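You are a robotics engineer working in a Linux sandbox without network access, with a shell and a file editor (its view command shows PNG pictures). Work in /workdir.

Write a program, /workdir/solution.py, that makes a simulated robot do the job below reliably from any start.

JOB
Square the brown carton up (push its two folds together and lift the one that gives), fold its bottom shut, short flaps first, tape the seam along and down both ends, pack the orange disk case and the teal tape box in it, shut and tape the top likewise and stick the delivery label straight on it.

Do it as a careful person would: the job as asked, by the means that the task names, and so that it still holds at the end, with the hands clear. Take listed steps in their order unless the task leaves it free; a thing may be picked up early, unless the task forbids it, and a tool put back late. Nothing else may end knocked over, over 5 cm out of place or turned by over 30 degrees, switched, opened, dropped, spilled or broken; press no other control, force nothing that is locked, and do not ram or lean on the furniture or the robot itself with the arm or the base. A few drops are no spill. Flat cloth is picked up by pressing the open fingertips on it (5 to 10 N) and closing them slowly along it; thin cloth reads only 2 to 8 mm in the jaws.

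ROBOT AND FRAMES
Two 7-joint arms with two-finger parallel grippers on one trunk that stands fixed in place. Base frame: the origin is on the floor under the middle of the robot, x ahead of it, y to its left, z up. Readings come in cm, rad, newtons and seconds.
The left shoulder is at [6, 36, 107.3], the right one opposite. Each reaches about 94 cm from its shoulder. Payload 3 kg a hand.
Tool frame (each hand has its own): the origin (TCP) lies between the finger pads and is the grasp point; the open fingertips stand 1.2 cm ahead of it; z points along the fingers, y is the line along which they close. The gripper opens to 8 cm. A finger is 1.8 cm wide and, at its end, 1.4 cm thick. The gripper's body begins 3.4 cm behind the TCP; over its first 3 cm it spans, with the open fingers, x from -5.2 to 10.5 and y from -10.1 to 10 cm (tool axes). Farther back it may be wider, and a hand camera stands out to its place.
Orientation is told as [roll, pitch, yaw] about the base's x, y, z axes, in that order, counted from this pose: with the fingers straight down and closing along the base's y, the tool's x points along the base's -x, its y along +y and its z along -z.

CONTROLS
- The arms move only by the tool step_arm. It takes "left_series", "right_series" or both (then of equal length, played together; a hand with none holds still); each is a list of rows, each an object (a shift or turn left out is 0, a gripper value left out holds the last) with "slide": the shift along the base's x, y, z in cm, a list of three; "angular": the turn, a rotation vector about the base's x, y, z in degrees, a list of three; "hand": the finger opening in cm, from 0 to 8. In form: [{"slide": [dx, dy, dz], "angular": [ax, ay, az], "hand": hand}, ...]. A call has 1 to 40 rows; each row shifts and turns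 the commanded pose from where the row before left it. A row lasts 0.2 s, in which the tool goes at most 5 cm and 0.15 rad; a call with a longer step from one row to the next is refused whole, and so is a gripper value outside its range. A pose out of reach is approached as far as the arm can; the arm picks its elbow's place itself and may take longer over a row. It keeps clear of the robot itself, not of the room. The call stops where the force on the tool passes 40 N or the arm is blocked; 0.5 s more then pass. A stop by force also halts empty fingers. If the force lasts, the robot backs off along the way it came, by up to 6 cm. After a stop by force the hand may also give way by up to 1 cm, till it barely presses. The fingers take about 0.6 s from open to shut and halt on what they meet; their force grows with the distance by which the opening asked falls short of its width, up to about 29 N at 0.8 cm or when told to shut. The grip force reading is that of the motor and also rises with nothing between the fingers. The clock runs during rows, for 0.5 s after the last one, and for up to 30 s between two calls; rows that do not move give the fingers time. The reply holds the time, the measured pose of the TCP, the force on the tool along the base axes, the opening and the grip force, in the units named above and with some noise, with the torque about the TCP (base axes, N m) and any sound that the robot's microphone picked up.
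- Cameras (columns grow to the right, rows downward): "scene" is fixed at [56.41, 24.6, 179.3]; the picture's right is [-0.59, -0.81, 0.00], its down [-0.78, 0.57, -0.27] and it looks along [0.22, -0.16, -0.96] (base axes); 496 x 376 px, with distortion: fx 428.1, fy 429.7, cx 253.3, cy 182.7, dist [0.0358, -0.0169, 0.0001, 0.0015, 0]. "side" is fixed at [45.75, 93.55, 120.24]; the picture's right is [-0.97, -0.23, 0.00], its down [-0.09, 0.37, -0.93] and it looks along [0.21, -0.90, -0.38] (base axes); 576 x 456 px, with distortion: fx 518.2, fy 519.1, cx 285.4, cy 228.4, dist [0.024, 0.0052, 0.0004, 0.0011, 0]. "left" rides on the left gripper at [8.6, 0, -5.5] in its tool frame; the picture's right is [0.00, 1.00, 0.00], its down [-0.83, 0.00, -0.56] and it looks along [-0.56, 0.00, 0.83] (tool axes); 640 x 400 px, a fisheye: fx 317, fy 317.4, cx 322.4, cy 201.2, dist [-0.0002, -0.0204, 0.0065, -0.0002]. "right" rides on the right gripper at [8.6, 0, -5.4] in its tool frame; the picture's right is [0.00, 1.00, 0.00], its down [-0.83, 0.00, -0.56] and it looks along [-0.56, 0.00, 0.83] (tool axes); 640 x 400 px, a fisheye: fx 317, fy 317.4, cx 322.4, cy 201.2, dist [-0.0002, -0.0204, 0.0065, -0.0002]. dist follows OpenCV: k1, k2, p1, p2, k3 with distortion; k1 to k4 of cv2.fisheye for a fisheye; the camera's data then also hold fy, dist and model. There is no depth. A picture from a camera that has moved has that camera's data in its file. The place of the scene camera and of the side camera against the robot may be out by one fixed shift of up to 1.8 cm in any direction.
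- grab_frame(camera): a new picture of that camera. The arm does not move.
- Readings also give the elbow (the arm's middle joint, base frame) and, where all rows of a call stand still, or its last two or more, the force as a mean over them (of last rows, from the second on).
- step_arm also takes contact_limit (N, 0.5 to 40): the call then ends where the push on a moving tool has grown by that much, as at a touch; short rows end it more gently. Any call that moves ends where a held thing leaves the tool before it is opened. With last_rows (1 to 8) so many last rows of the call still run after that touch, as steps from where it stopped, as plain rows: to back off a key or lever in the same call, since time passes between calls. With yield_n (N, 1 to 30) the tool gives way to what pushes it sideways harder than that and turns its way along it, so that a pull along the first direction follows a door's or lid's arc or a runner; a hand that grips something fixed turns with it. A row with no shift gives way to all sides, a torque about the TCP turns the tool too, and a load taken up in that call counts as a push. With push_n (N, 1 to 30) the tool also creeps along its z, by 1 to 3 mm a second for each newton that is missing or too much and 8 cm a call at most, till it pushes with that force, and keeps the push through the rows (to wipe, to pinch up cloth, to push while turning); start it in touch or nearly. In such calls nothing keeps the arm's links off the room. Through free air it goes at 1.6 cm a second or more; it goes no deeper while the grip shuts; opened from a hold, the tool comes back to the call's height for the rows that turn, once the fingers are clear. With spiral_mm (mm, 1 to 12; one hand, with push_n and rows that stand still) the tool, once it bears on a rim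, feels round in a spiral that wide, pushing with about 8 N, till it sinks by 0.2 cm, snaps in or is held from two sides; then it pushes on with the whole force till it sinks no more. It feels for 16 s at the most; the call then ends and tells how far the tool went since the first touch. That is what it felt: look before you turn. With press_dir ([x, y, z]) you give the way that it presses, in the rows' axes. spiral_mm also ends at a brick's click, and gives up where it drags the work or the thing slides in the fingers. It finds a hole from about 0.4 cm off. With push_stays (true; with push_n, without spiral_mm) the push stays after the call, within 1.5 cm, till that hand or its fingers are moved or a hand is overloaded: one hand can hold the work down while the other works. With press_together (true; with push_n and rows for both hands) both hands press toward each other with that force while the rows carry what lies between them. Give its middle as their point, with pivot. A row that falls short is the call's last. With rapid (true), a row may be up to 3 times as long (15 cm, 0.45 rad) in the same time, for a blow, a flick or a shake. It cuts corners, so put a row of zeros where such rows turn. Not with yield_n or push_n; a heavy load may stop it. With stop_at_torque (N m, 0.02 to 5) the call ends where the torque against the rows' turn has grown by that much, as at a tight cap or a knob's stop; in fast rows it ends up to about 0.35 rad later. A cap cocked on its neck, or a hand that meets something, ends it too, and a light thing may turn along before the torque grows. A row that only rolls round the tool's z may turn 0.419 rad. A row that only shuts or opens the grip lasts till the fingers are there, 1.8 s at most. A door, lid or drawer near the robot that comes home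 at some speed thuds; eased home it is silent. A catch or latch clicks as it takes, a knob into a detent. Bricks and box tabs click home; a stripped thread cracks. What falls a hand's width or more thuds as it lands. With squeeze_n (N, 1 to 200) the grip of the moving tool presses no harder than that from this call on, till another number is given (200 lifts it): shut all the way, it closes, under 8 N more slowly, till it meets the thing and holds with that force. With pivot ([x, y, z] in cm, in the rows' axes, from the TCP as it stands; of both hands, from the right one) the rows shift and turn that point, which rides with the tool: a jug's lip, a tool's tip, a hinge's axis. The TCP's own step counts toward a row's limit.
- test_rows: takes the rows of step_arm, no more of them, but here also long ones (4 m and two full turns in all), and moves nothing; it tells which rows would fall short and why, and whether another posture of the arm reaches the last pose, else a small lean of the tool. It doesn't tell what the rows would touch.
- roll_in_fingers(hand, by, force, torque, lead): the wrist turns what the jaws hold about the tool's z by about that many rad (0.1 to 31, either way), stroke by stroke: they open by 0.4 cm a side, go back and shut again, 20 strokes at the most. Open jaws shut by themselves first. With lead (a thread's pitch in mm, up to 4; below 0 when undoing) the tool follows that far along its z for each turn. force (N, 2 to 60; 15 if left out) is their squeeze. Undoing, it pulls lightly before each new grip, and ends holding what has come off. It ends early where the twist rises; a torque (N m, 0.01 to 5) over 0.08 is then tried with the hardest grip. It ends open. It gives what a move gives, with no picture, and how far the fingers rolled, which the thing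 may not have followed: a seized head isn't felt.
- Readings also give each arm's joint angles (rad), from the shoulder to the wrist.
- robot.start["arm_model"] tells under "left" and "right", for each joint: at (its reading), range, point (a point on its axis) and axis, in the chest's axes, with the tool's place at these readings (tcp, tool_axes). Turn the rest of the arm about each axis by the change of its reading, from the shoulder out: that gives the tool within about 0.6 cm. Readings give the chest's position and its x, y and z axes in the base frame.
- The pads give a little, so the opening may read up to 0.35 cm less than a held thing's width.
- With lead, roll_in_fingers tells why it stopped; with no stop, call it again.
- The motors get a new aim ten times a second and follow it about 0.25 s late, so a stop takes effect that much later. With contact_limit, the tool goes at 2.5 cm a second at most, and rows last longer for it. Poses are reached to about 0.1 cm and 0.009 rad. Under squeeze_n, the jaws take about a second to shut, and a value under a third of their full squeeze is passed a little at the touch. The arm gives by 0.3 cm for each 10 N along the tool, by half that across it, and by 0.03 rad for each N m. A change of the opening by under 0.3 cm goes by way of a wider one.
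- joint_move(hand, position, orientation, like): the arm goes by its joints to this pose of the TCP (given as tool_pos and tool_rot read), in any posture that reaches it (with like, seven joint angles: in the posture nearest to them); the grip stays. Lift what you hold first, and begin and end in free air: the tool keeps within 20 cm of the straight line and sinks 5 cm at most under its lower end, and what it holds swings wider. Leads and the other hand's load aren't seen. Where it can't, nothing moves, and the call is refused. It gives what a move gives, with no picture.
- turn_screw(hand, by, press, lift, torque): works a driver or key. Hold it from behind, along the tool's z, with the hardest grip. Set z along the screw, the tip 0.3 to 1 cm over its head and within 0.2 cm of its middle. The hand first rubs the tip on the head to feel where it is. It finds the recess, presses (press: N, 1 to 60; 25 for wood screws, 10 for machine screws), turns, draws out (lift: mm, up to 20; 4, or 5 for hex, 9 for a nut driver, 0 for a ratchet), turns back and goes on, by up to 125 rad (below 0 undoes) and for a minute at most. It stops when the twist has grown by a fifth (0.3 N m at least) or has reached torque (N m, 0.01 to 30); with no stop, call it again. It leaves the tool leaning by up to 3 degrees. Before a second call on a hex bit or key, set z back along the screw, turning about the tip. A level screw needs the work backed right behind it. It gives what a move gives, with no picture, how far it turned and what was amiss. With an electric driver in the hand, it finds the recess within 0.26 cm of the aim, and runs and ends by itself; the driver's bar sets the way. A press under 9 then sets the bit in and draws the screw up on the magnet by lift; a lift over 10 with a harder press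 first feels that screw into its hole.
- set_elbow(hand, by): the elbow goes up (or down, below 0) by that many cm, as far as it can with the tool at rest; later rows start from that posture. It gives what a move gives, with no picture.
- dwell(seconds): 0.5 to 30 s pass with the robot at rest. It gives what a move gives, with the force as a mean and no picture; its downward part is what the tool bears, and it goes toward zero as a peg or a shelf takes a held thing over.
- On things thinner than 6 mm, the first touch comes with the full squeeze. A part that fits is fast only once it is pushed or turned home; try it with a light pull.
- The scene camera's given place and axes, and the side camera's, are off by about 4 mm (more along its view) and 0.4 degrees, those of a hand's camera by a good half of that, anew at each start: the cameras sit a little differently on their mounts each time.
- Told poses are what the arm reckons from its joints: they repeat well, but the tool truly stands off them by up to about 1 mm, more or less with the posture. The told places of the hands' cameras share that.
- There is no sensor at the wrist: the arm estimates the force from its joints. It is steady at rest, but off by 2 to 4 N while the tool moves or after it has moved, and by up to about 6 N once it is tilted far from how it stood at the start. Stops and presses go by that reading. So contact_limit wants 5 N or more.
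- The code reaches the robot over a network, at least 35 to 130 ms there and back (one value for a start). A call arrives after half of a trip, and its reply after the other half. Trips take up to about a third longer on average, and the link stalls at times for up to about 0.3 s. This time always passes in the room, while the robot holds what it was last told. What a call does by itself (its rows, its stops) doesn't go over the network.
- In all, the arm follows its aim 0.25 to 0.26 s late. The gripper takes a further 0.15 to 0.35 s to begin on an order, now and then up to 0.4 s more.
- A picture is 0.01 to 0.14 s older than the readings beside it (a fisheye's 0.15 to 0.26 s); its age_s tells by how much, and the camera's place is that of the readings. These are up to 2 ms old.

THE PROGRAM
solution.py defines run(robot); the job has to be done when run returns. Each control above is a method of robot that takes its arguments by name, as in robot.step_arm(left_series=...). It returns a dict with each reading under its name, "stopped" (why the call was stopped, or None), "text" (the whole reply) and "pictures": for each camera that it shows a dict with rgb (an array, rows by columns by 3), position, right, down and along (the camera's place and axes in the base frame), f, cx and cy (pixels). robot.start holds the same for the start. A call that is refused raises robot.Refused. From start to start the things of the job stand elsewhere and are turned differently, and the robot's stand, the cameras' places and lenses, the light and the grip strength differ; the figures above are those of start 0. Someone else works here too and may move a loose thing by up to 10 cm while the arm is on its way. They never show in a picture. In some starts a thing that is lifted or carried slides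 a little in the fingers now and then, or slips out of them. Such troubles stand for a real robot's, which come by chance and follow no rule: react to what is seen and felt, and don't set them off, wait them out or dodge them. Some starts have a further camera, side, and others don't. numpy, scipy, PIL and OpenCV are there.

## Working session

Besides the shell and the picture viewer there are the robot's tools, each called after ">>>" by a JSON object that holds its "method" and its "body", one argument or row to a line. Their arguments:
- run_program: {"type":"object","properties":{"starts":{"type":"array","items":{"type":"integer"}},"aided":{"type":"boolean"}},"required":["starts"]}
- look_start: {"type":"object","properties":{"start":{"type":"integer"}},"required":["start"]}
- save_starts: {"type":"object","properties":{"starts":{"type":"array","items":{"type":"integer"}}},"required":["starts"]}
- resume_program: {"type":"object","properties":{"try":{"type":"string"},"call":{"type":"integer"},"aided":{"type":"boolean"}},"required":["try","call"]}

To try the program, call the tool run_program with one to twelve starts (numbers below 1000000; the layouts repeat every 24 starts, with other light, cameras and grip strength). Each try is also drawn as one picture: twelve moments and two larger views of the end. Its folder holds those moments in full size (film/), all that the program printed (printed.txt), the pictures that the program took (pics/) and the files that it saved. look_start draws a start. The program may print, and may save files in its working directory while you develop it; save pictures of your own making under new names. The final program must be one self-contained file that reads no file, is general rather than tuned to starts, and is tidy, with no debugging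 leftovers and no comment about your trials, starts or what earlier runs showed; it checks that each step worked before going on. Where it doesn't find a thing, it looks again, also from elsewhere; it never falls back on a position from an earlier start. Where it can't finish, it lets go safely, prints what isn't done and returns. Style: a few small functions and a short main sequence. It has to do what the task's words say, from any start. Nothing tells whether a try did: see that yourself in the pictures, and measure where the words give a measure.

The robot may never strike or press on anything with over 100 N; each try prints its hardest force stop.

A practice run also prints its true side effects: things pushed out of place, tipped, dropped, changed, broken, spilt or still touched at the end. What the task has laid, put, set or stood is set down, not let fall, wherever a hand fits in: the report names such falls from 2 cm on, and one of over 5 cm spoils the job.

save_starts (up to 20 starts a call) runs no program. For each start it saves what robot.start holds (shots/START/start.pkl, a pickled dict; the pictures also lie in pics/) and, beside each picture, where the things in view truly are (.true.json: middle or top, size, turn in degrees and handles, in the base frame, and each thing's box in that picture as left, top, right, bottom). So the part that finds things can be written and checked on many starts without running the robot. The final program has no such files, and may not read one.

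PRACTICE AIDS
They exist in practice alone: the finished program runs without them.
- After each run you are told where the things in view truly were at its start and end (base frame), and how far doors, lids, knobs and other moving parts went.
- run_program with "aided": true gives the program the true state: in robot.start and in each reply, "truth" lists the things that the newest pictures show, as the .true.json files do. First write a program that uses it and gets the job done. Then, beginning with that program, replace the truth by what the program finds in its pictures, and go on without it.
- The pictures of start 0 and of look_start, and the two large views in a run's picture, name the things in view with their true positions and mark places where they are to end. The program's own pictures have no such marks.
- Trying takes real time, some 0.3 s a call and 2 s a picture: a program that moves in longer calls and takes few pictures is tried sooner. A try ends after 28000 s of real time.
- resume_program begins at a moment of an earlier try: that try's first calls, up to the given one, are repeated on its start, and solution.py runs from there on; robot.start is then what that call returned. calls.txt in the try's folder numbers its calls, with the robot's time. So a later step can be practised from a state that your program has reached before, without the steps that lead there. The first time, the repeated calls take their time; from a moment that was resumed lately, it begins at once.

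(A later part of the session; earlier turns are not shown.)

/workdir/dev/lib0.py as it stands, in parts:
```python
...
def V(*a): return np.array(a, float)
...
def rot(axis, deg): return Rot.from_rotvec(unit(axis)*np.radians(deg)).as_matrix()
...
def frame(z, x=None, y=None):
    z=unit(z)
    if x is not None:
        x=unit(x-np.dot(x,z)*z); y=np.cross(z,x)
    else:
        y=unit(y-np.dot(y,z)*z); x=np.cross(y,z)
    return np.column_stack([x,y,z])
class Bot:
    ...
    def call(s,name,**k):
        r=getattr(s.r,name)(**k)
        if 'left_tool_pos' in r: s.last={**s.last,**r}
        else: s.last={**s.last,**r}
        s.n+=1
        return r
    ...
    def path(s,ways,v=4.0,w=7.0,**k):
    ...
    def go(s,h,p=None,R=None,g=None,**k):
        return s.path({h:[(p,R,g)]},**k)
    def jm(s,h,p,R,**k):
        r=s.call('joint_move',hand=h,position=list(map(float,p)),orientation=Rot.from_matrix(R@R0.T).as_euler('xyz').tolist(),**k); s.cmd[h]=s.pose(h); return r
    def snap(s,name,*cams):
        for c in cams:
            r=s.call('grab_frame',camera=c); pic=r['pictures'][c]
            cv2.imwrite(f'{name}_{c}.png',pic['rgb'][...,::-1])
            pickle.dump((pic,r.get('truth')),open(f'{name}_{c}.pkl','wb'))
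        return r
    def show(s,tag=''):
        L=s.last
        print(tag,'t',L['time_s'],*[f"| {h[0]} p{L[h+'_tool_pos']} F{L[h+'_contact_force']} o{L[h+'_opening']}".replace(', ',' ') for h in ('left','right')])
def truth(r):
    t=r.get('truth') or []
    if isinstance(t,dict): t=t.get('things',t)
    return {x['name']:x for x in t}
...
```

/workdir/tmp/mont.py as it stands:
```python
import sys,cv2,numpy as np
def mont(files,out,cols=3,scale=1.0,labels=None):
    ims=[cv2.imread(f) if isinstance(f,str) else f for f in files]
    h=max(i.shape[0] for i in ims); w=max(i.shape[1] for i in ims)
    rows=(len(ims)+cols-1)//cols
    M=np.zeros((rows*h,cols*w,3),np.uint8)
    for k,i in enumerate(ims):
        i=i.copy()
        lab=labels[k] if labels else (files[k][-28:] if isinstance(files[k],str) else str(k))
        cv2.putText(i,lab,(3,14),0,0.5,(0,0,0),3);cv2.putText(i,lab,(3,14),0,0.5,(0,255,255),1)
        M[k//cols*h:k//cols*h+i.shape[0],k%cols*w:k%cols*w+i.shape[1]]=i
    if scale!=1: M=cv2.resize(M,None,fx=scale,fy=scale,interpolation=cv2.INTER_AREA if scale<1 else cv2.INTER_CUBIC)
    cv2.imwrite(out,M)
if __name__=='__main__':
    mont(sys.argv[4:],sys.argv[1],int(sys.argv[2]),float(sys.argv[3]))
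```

View /workdir/tmp/a.png

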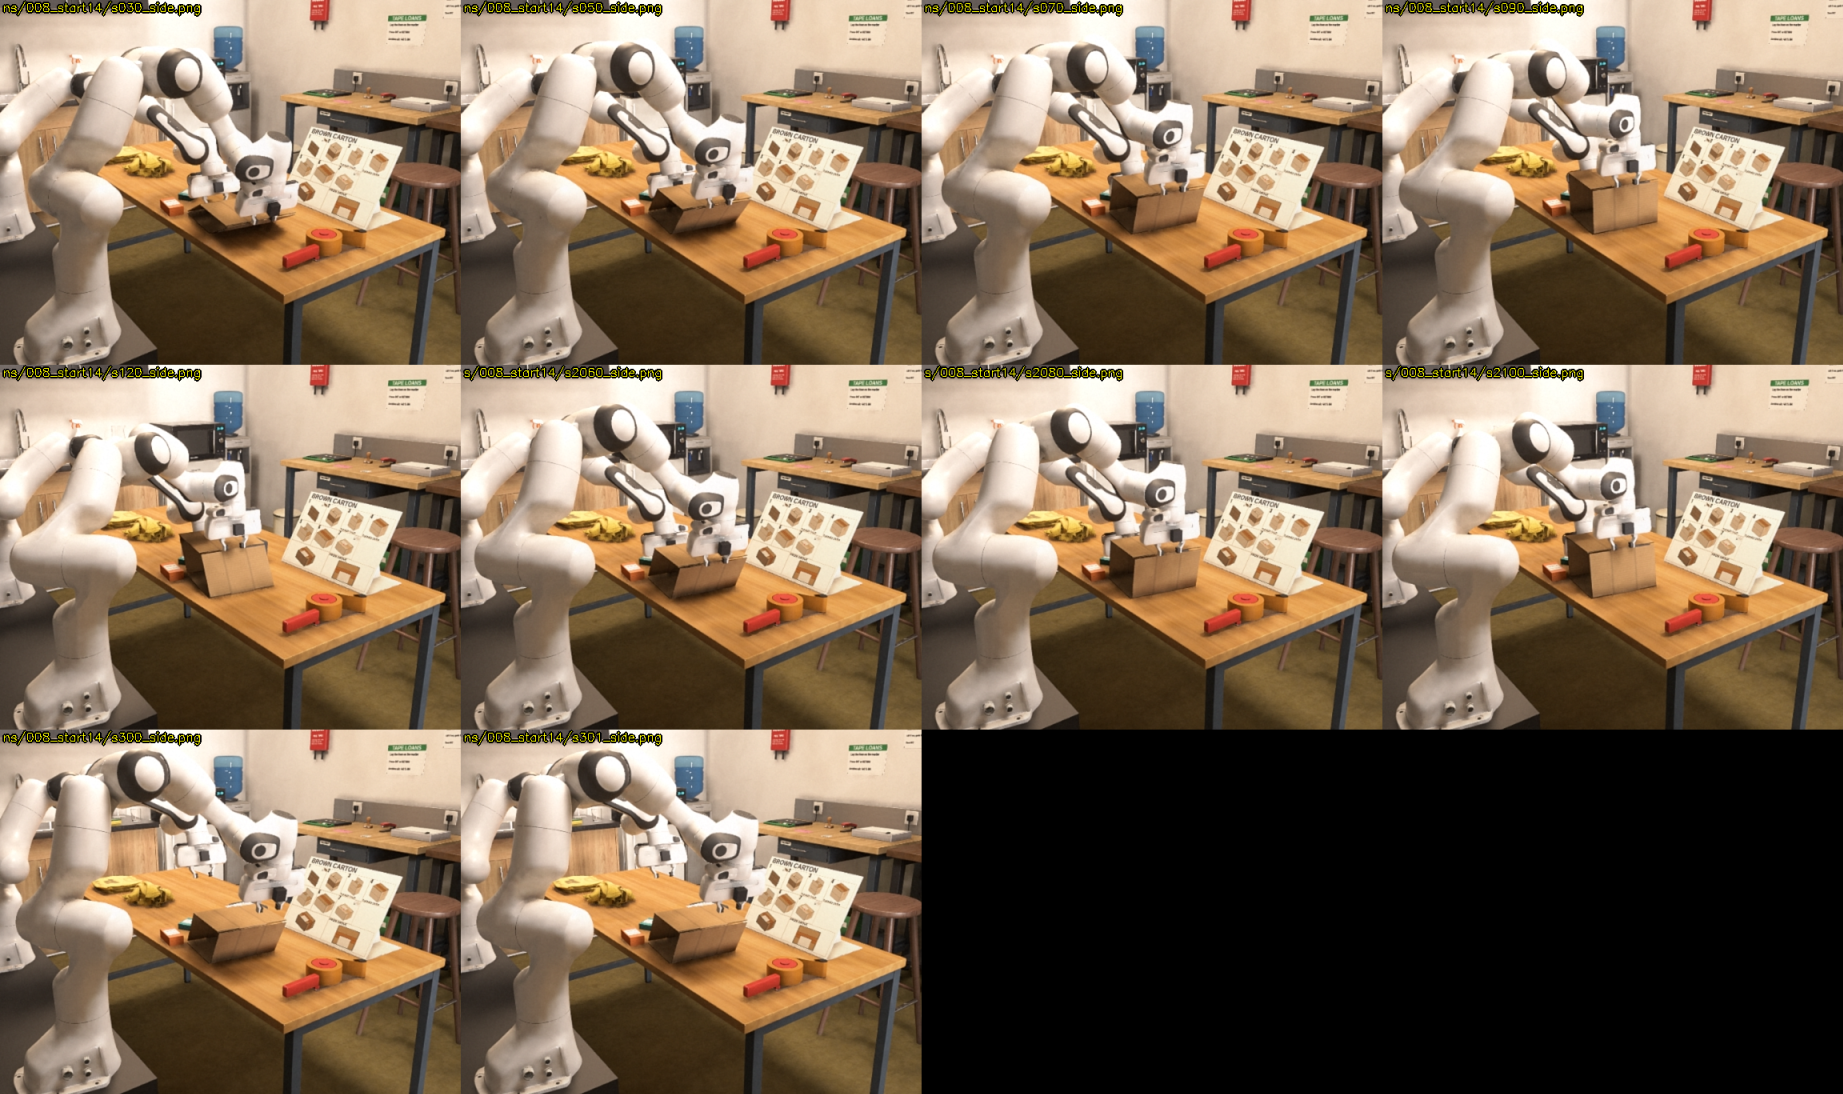

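```bash
cd /workdir; sed -n 17,40p runs/008_start14/calls.txt | tr '\n' ';'; cat >> dev/lib0.py <<'E'
L_,W_,H_,TH=21.0,15.0,9.6,0.35
def panels(th):
    """wall name -> (inner start point, direction along wall, outward normal, width) in (u,w,n), origin mid of front wall's inner face"""
    c,s=np.cos(np.radians(th)),np.sin(np.radians(th)); d=V(c,0,s); m=V(s,0,-c)
    return {'front':(V(0,0,0),X,-Z,L_),'right':(V(L_/2,0,0)+d*W_/2,d,m,W_),'back':(d*W_,X,Z,L_),'left':(V(-L_/2,0,0)+d*W_/2,d,-m,W_)}
def fit_truth(T):
    th=None
    for k,sg in (('left',0),('right',0),('back',1)):
        t=T.get(f'brown carton {k} wall')
        if t: th=180-t['now'] if sg else t['now']
    if th is None: th=90
    P=panels(th); a=[];bb=[]
    if 'brown carton' in T: a.append(V(0,0,-TH/2)); bb.append(T['brown carton']['centre'])
    fl={}
    for k,(c,d,m,wd) in P.items():
        t=T.get(f'brown carton {k} wall')
        if t: a.append(c+m*TH/2); bb.append(t['centre'])
        for e,sg in (('bottom',-1),('top',1)):
            t=T.get(f'brown carton {k} {e} flap')
            if t:
                hp=c+m*TH/2+Y*sg*(4.8 if wd==L_ else 4.4); f=np.radians(t['now']); fl[k,e]=t['now']
                a+= [hp,hp+3.8*(Y*sg*np.cos(f)-m*np.sin(f))]; bb+=[t['pivot'],t['centre']]
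    a=np.array(a);bb=np.array(bb,float)
    R,rs=Rot.align_vectors(bb-bb.mean(0),a-a.mean(0)); R=R.as_matrix()
    o=bb.mean(0)-R@a.mean(0)
    mid=o+R@(P['back'][0]/2)
    return mid,R,th,fl
def state(b,name,cam='side',tag=''):
    r=b.snap(name,cam); T=truth(r)
    try: mid,R,th,fl=fit_truth(T)
    except Exception as e: print(name,'no fit',e); return None
    f=lambda v:' '.join(f'{x:.2f}' for x in v)
    print(name,'mid',f(mid),'| u',f(R[:,0]),'| w',f(R[:,1]),'| th',round(th,1),' '.join(f"{k[0].replace('back','K')[0]}{k[1][0]}={v:.0f}" for k,v in fl.items() if abs(v)>0.5))
    b.T=T
    return mid,R,th,fl
E
cat > dev/e5.py <<'E'
def run(robot):
    b=Bot(robot)
    p,R=b.cmd['right']
    b.go('right',p+Z*3,v=0.7)
    state(b,'s0')
    b.call('dwell',seconds=3)
    mid,C,th,fl=state(b,'s1')
    u,w,n=C.T
    P=panels(th); o=mid-C@P['back'][0]/2
    top=o+C@P['back'][0]+Z*TH
    # left presses on the back wall, right folds the back bottom flap down
    pl,Rl=b.cmd['left']
    b.go('left',pl-u*3+Z*22)
    b.go('right',top+u*3-w*10+Z*5,frame(-Z,x=-w),0)
    Rr=frame(-Z,x=-w)
    hinge=top-w*4.8-Z*0.175+u*2
    def tip(f,r=5.5):
        f=np.radians(f); d=-w*np.cos(f)-Z*np.sin(f); m=-w*np.sin(f)+Z*np.cos(f)
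        R=rot(u,-np.degrees(f)*0.6)@Rr
        return hinge+d*r+m*0.2-R@V(0.0,0,1.2)+m*0.5,R
    print(tip(90)[1][:,2])
    for k,F in enumerate((45,90,110)):
        b.path({'right':[tip(f) for f in range(-10,F+1,10 if F>45 else 11)]},v=1.5); b.show(str(F))
        state(b,f's2_{F:03d}')
        b.path({'right':[tip(f) for f in range(F,-21,-15)]},v=2)
        state(b,f's3_{F:03d}')
    b.call('dwell',seconds=5)
    state(b,'s4')
E
cat dev/lib0.py dev/e5.py > solution.py; python3 -c "
exec(open('dev/lib0.py').read())
u=rot(Z,-100)@X; w=np.cross(Z,u)
print(w,(rot(u,-54)@frame(-Z,x=-w)))"
```

```text
17 25.5 s step_arm;18 27.3 s step_arm;19 29.3 s step_arm;20 29.4 s grab_frame;21 31.7 s step_arm;22 31.9 s grab_frame;23 34.1 s step_arm;24 34.3 s grab_frame;25 36.7 s step_arm;26 36.8 s grab_frame;27 39.9 s step_arm;28 40.1 s grab_frame;29 42.1 s step_arm;30 42.3 s grab_frame;31 44.9 s step_arm;32 45.0 s grab_frame;33 46.9 s step_arm;34 47.1 s grab_frame;35 50.1 s step_arm;36 50.3 s grab_frame;37 56.0 s dwell;38 56.1 s grab_frame;[ 0.98480775 -0.17364818  0.        ] [[-5.78855474e-01  1.73648178e-01 -7.96726208e-01]
 [ 1.02067838e-01  9.84807753e-01  1.40484327e-01]
 [ 8.09016994e-01 -1.40752874e-17 -5.87785252e-01]]
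```

```bash
cd /workdir; sed -i 's/R=rot(u,-np.degrees(f)\*0.6)@Rr/R=rot(u,np.degrees(f)*0.6)@Rr/; /print(tip(90)/d' dev/e5.py; cat dev/lib0.py dev/e5.py > solution.py
```

```text
(no output)
```

>>> {"method": "resume_program", "body": {
  "try": "runs/008_start14",
  "call": 27,
  "aided": true
}}

```text
start 14: the program ran to its end; ended at 79 s after 20 calls; force stops 0; side effects: none; picture: runs/009_start14/film.png
truly, at the start (base frame, cm): brown carton middle [70.3, -3.3, 75.2], turned -100.0 degrees; orange disk case middle [57.4, 18.0, 76.7], turned -9.0 degrees; brown carton inside top [66.2, -2.5, 82.8], turned -100.0 degrees; teal tape box middle [70.2, 26.7, 76.2], turned 119.0 degrees; delivery label middle [89.5, 17.5, 82.5], turned -90.0 degrees; brown carton back bottom flap middle [59.2, -16.5, 76.1], turned to 0.0 degrees (shut 90.0, open 0.0); brown carton right bottom flap middle [59.0, -19.5, 75.4], turned to -0.0 degrees (shut 90.0, open 0.0); brown carton back wall middle [67.7, -18.0, 76.1], turned to 178.0 degrees (shut 90.0, open 0.0); brown carton right wall middle [67.1, -21.0, 75.4], turned to 2.0 degrees (shut 90.0, open 0.0); brown carton front bottom flap middle [61.8, -1.8, 75.2], turned to 0.0 degrees (shut 90.0, open 0.0); brown carton left bottom flap middle [62.7, 1.1, 75.8], turned to 0.0 degrees (shut 90.0, open 0.0); label feeder middle [92.1, 17.5, 78.7], turned -90.0 degrees; brown carton left wall middle [70.9, -0.3, 75.8], turned to 2.0 degrees (shut 90.0, open 0.0); brown carton back top flap middle [76.2, -19.6, 76.1], turned to 0.0 degrees (shut 90.0, open 0.0); brown carton right top flap middle [75.2, -22.5, 75.4], turned to -0.0 degrees (shut 90.0, open 0.0); brown carton left top flap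 middle [79.0, -1.8, 75.8], turned to 0.0 degrees (shut 90.0, open 0.0)
truly, at the end (base frame, cm): brown carton middle [71.9, 18.5, 78.2], turned -94.0 degrees; orange disk case middle [56.1, 18.6, 76.7], turned -18.0 degrees; brown carton inside top [67.5, 16.6, 85.5], turned -94.0 degrees; teal tape box middle [70.2, 26.7, 76.2], turned 119.0 degrees; delivery label middle [89.5, 17.5, 82.6], turned -90.0 degrees; brown carton back bottom flap middle [62.2, 4.7, 82.7], turned to 0.4 degrees (shut 90.0, open 0.0); brown carton back wall middle [70.8, 4.1, 82.7], turned to 147.3 degrees (shut 90.0, open 0.0); brown carton left wall middle [72.1, 21.4, 83.6], turned to 32.7 degrees (shut 90.0, open 0.0); brown carton left top flap middle [80.3, 20.8, 83.6], turned to 0.0 degrees (shut 90.0, open 0.0); brown carton right bottom flap middle [62.4, 1.9, 77.3], turned to 1.2 degrees (shut 90.0, open 0.0); brown carton left bottom flap middle [63.8, 22.0, 83.6], turned to 1.3 degrees (shut 90.0, open 0.0); brown carton right wall middle [70.6, 1.2, 77.2], turned to 32.7 degrees (shut 90.0, open 0.0); brown carton front bottom flap middle [63.2, 19.2, 78.2], turned to 0.4 degrees (shut 90.0, open 0.0); brown carton back top flap middle [79.4, 3.4, 82.7], turned to 0.0 degrees (shut 90.0, open 0.0); brown carton front top flap middle [80.5, 17.9, 78.3], turned to 1.3 degrees (shut 90.0, open 0.0); brown carton right top flap middle [78.8, 0.6, 77.2], turned to 0.2 degrees (shut 90.0, open 0.0)
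truly, parts that move: brown carton back bottom flap turns from 90 (shut) to 0 (open) degrees: 0 at the start, -0.1 to 0.4 on the way, 0.4 at the end; brown carton right bottom flap turns from 90 (shut) to 0 (open) degrees: -0 at the start, -0 to 1.8 on the way, 1.2 at the end; brown carton back wall turns from 90 (shut) to 0 (open) degrees: 178 at the start, 56.8 to 178 on the way, 147.3 at the end; brown carton right wall turns from 90 (shut) to 0 (open) degrees: 2 at the start, 2 to 123.2 on the way, 32.7 at the end; brown carton front bottom flap turns from 90 (shut) to 0 (open) degrees: 0 at the start, 0 to 2.9 on the way, 0.4 at the end; brown carton left bottom flap turns from 90 (shut) to 0 (open) degrees: 0 at the start, 0 to 1.3 on the way, 1.3 at the end; brown carton left wall turns from 90 (shut) to 0 (open) degrees: 2 at the start, 2 to 123.2 on the way, 32.7 at the end; brown carton back top flap turns from 90 (shut) to 0 (open) degrees: 0 at the start, 0 to 0 on the way, 0 at the end
s0 mid 71.85 4.53 83.64 | u -0.17 -0.98 0.07 | w 0.98 -0.17 -0.00 | th 111.3 
s1 mid 71.85 4.53 83.64 | u -0.17 -0.98 0.07 | w 0.98 -0.17 -0.00 | th 111.3 
45 t 53.6 | l p[74.79 21.28 98.34] F[-0.4 -1.1 1.0] o5.0 | r p[62.49 7.3 88.26] F[-0.1 0.3 -2.5] o0.0
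s2_045 mid 69.63 13.01 83.36 | u -0.29 -0.93 -0.23 | w 0.92 -0.34 0.20 | th 41.2 fb=2 ft=2
s3_045 mid 69.81 10.54 82.37 | u -0.19 -0.75 -0.63 | w 0.97 -0.25 0.00 | th 42.0 fb=1 ft=1 rb=1
90 t 59.4 | l p[74.79 21.28 98.34] F[-1.7 -0.8 -0.2] o5.0 | r p[65.62 6.76 85.78] F[-0.9 -0.9 -0.6] o0.0
s2_090 mid 69.66 10.43 80.98 | u -0.19 -0.84 -0.51 | w 0.97 -0.24 0.04 | th 30.7 ft=2 rb=2 lb=1
s3_090 mid 69.69 10.25 81.10 | u -0.18 -0.82 -0.54 | w 0.98 -0.21 0.00 | th 33.1 ft=1 rb=1 lb=1
110 t 67.6 | l p[74.79 21.3 98.35] F[-1.4 -1.1 0.0] o5.0 | r p[67.46 6.3 85.54] F[0.2 -0.4 -1.5] o0.0
s2_110 mid 71.32 11.22 80.15 | u -0.07 -0.95 -0.29 | w 1.00 -0.07 0.00 | th 30.3 ft=1 rb=1 lb=1
s3_110 mid 71.34 11.31 80.43 | u -0.07 -0.96 -0.29 | w 1.00 -0.07 -0.00 | th 32.7 ft=1 rb=1 lb=1
s4 mid 71.34 11.31 80.43 | u -0.07 -0.96 -0.29 | w 1.00 -0.07 -0.00 | th 32.7 ft=1 rb=1 lb=1
```

```bash
cd /workdir; D=$(ls -d runs/* | tail -1); python3 tmp/mont.py tmp/a.png 5 0.65 $D/s*_side.png
```

```text
(no output)
```

View /workdir/tmp/a.png

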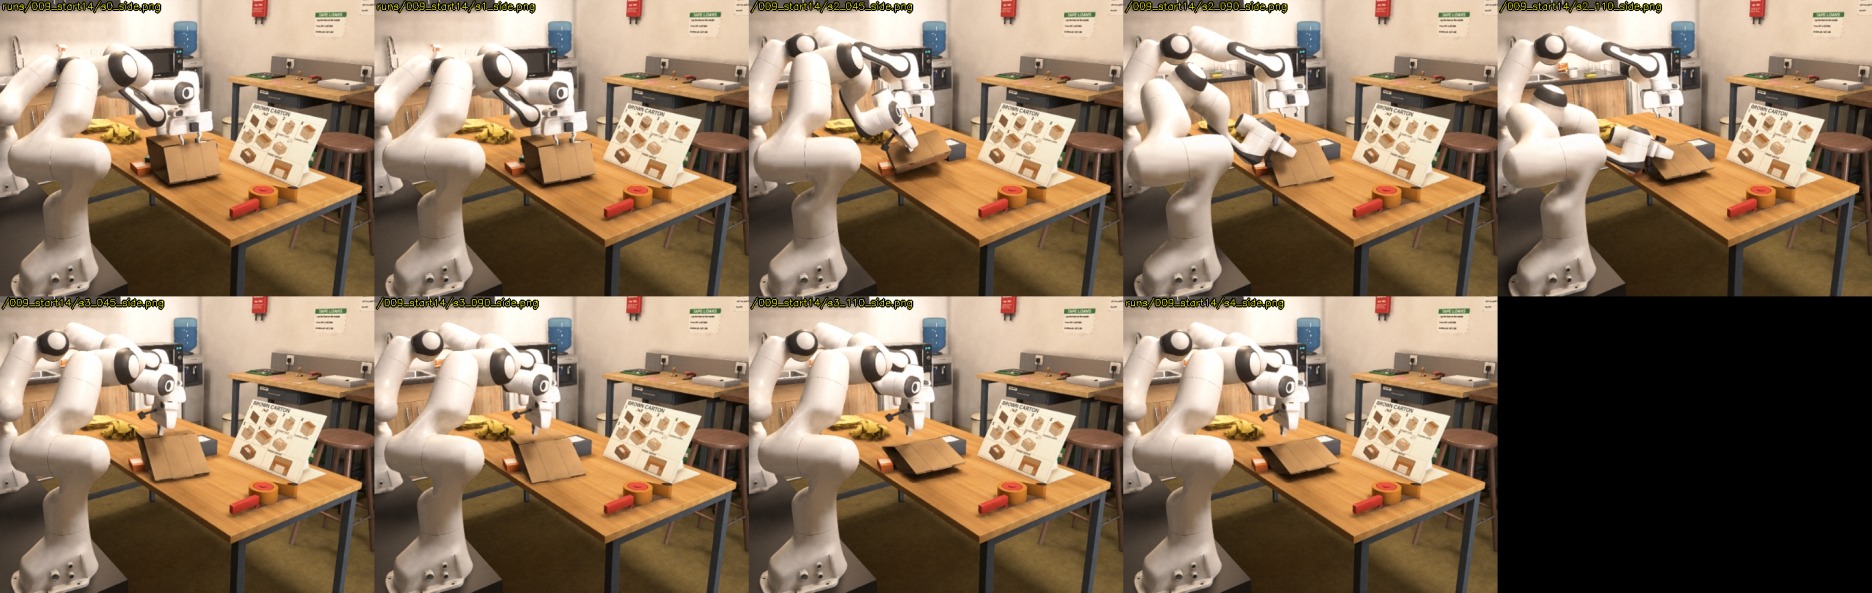

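```bash
cd /workdir; cat > dev/cam.py <<'E'
import numpy as np, cv2
def project(pic, P):
    P=np.asarray(P,float); d=P-pic['position']
    x,y,z=d@pic['right'],d@pic['down'],d@pic['along']
    k=pic['dist']
    if pic['model']=='fisheye':
        r=np.hypot(x,y)+1e-12; t=np.arctan2(r,z); t2=t*t
        s=t*(1+t2*(k[0]+t2*(k[1]+t2*(k[2]+t2*k[3]))))/r
        a,b=x*s,y*s
    else:
        x,y=x/z,y/z; r2=x*x+y*y; s=1+r2*(k[0]+r2*(k[1]+r2*k[4]))
        a=x*s+2*k[2]*x*y+k[3]*(r2+2*x*x); b=y*s+k[2]*(r2+2*y*y)+2*k[3]*x*y
    return np.stack([pic['cx']+pic['f']*a,pic['cy']+pic['fy']*b],-1)
def ray(pic,uv):
    uv=np.asarray(uv,float).reshape(-1,1,2)
    K=np.array([[pic['f'],0,pic['cx']],[0,pic['fy'],pic['cy']],[0,0,1]])
    n=(cv2.fisheye.undistortPoints(uv,K,np.array(pic['dist'],float)) if pic['model']=='fisheye' else cv2.undistortPoints(uv,K,np.array(pic['dist'],float))).reshape(-1,2)
    return n[:,:1]*pic['right']+n[:,1:]*pic['down']+pic['along']
def onz(pic,uv,z):
    r=ray(pic,uv); return pic['position']+r*((z-pic['position'][2])/r[:,2])[:,None]
def rectify(pic,z,x0,x1,y0,y1,res):
    xs=np.arange(x1,x0,-res); ys=np.arange(y1,y0,-res)
    P=np.stack([*np.meshgrid(xs,ys,indexing='ij'),np.full((len(xs),len(ys)),z)],-1)
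    m=project(pic,P).astype(np.float32)
    return cv2.remap(pic['rgb'],m[...,0],m[...,1],cv2.INTER_LINEAR)
def gridded(pic,z,x0,x1,y0,y1,res,step):
    im=rectify(pic,z,x0,x1,y0,y1,res)[...,::-1].copy(); o=im.copy()
    for x in np.arange(np.ceil(x0/step)*step,x1,step):
        r=int(round((x1-x)/res)); cv2.line(o,(0,r),(im.shape[1],r),(255,255,0),1); 
    for y in np.arange(np.ceil(y0/step)*step,y1,step):
        c=int(round((y1-y)/res)); cv2.line(o,(c,0),(c,im.shape[0]),(255,255,0),1)
    im=cv2.addWeighted(im,0.7,o,0.3,0)
    for x in np.arange(np.ceil(x0/step)*step,x1,step): cv2.putText(im,f'{x:g}',(0,int((x1-x)/res)),0,0.35,(255,255,255),1)
    for y in np.arange(np.ceil(y0/step)*step,y1,step): cv2.putText(im,f'{y:g}',(int((y1-y)/res)-8,im.shape[0]-3),0,0.35,(255,255,255),1)
    return im
E
python3 - <<'E'
import sys,pickle; sys.path[:0]=['dev','tmp']
from cam import *; from mont import mont
ims=[]
for i in [0,1,2,3,5,6,7,9,11,13,16,19]:
    s=pickle.load(open(f'shots/{i}/start.pkl','rb'))
    ims.append(gridded(s['pictures']['scene'],75,40,115,-70,80,0.24,10))
mont(ims,'tmp/a.png',3,labels=[str(i) for i in [0,1,2,3,5,6,7,9,11,13,16,19]])
p=pickle.load(open('runs/004_start1/gun0_right.pkl','rb'))[0]
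p1=pickle.load(open('runs/004_start1/gun1_right.pkl','rb'))[0]
p2=pickle.load(open('runs/003_start1/gun0_right.pkl','rb'))[0]
mont([gridded(p,80.5,58,94,-38,-20,0.04,2),gridded(p1,80.5,58,94,-38,-20,0.04,2),gridded(p2,79.6,58,94,-38,-20,0.04,2),gridded(p,75.2,58,94,-38,-20,0.04,2)],'tmp/b.png',4)
E
```

```text
(no output)
```

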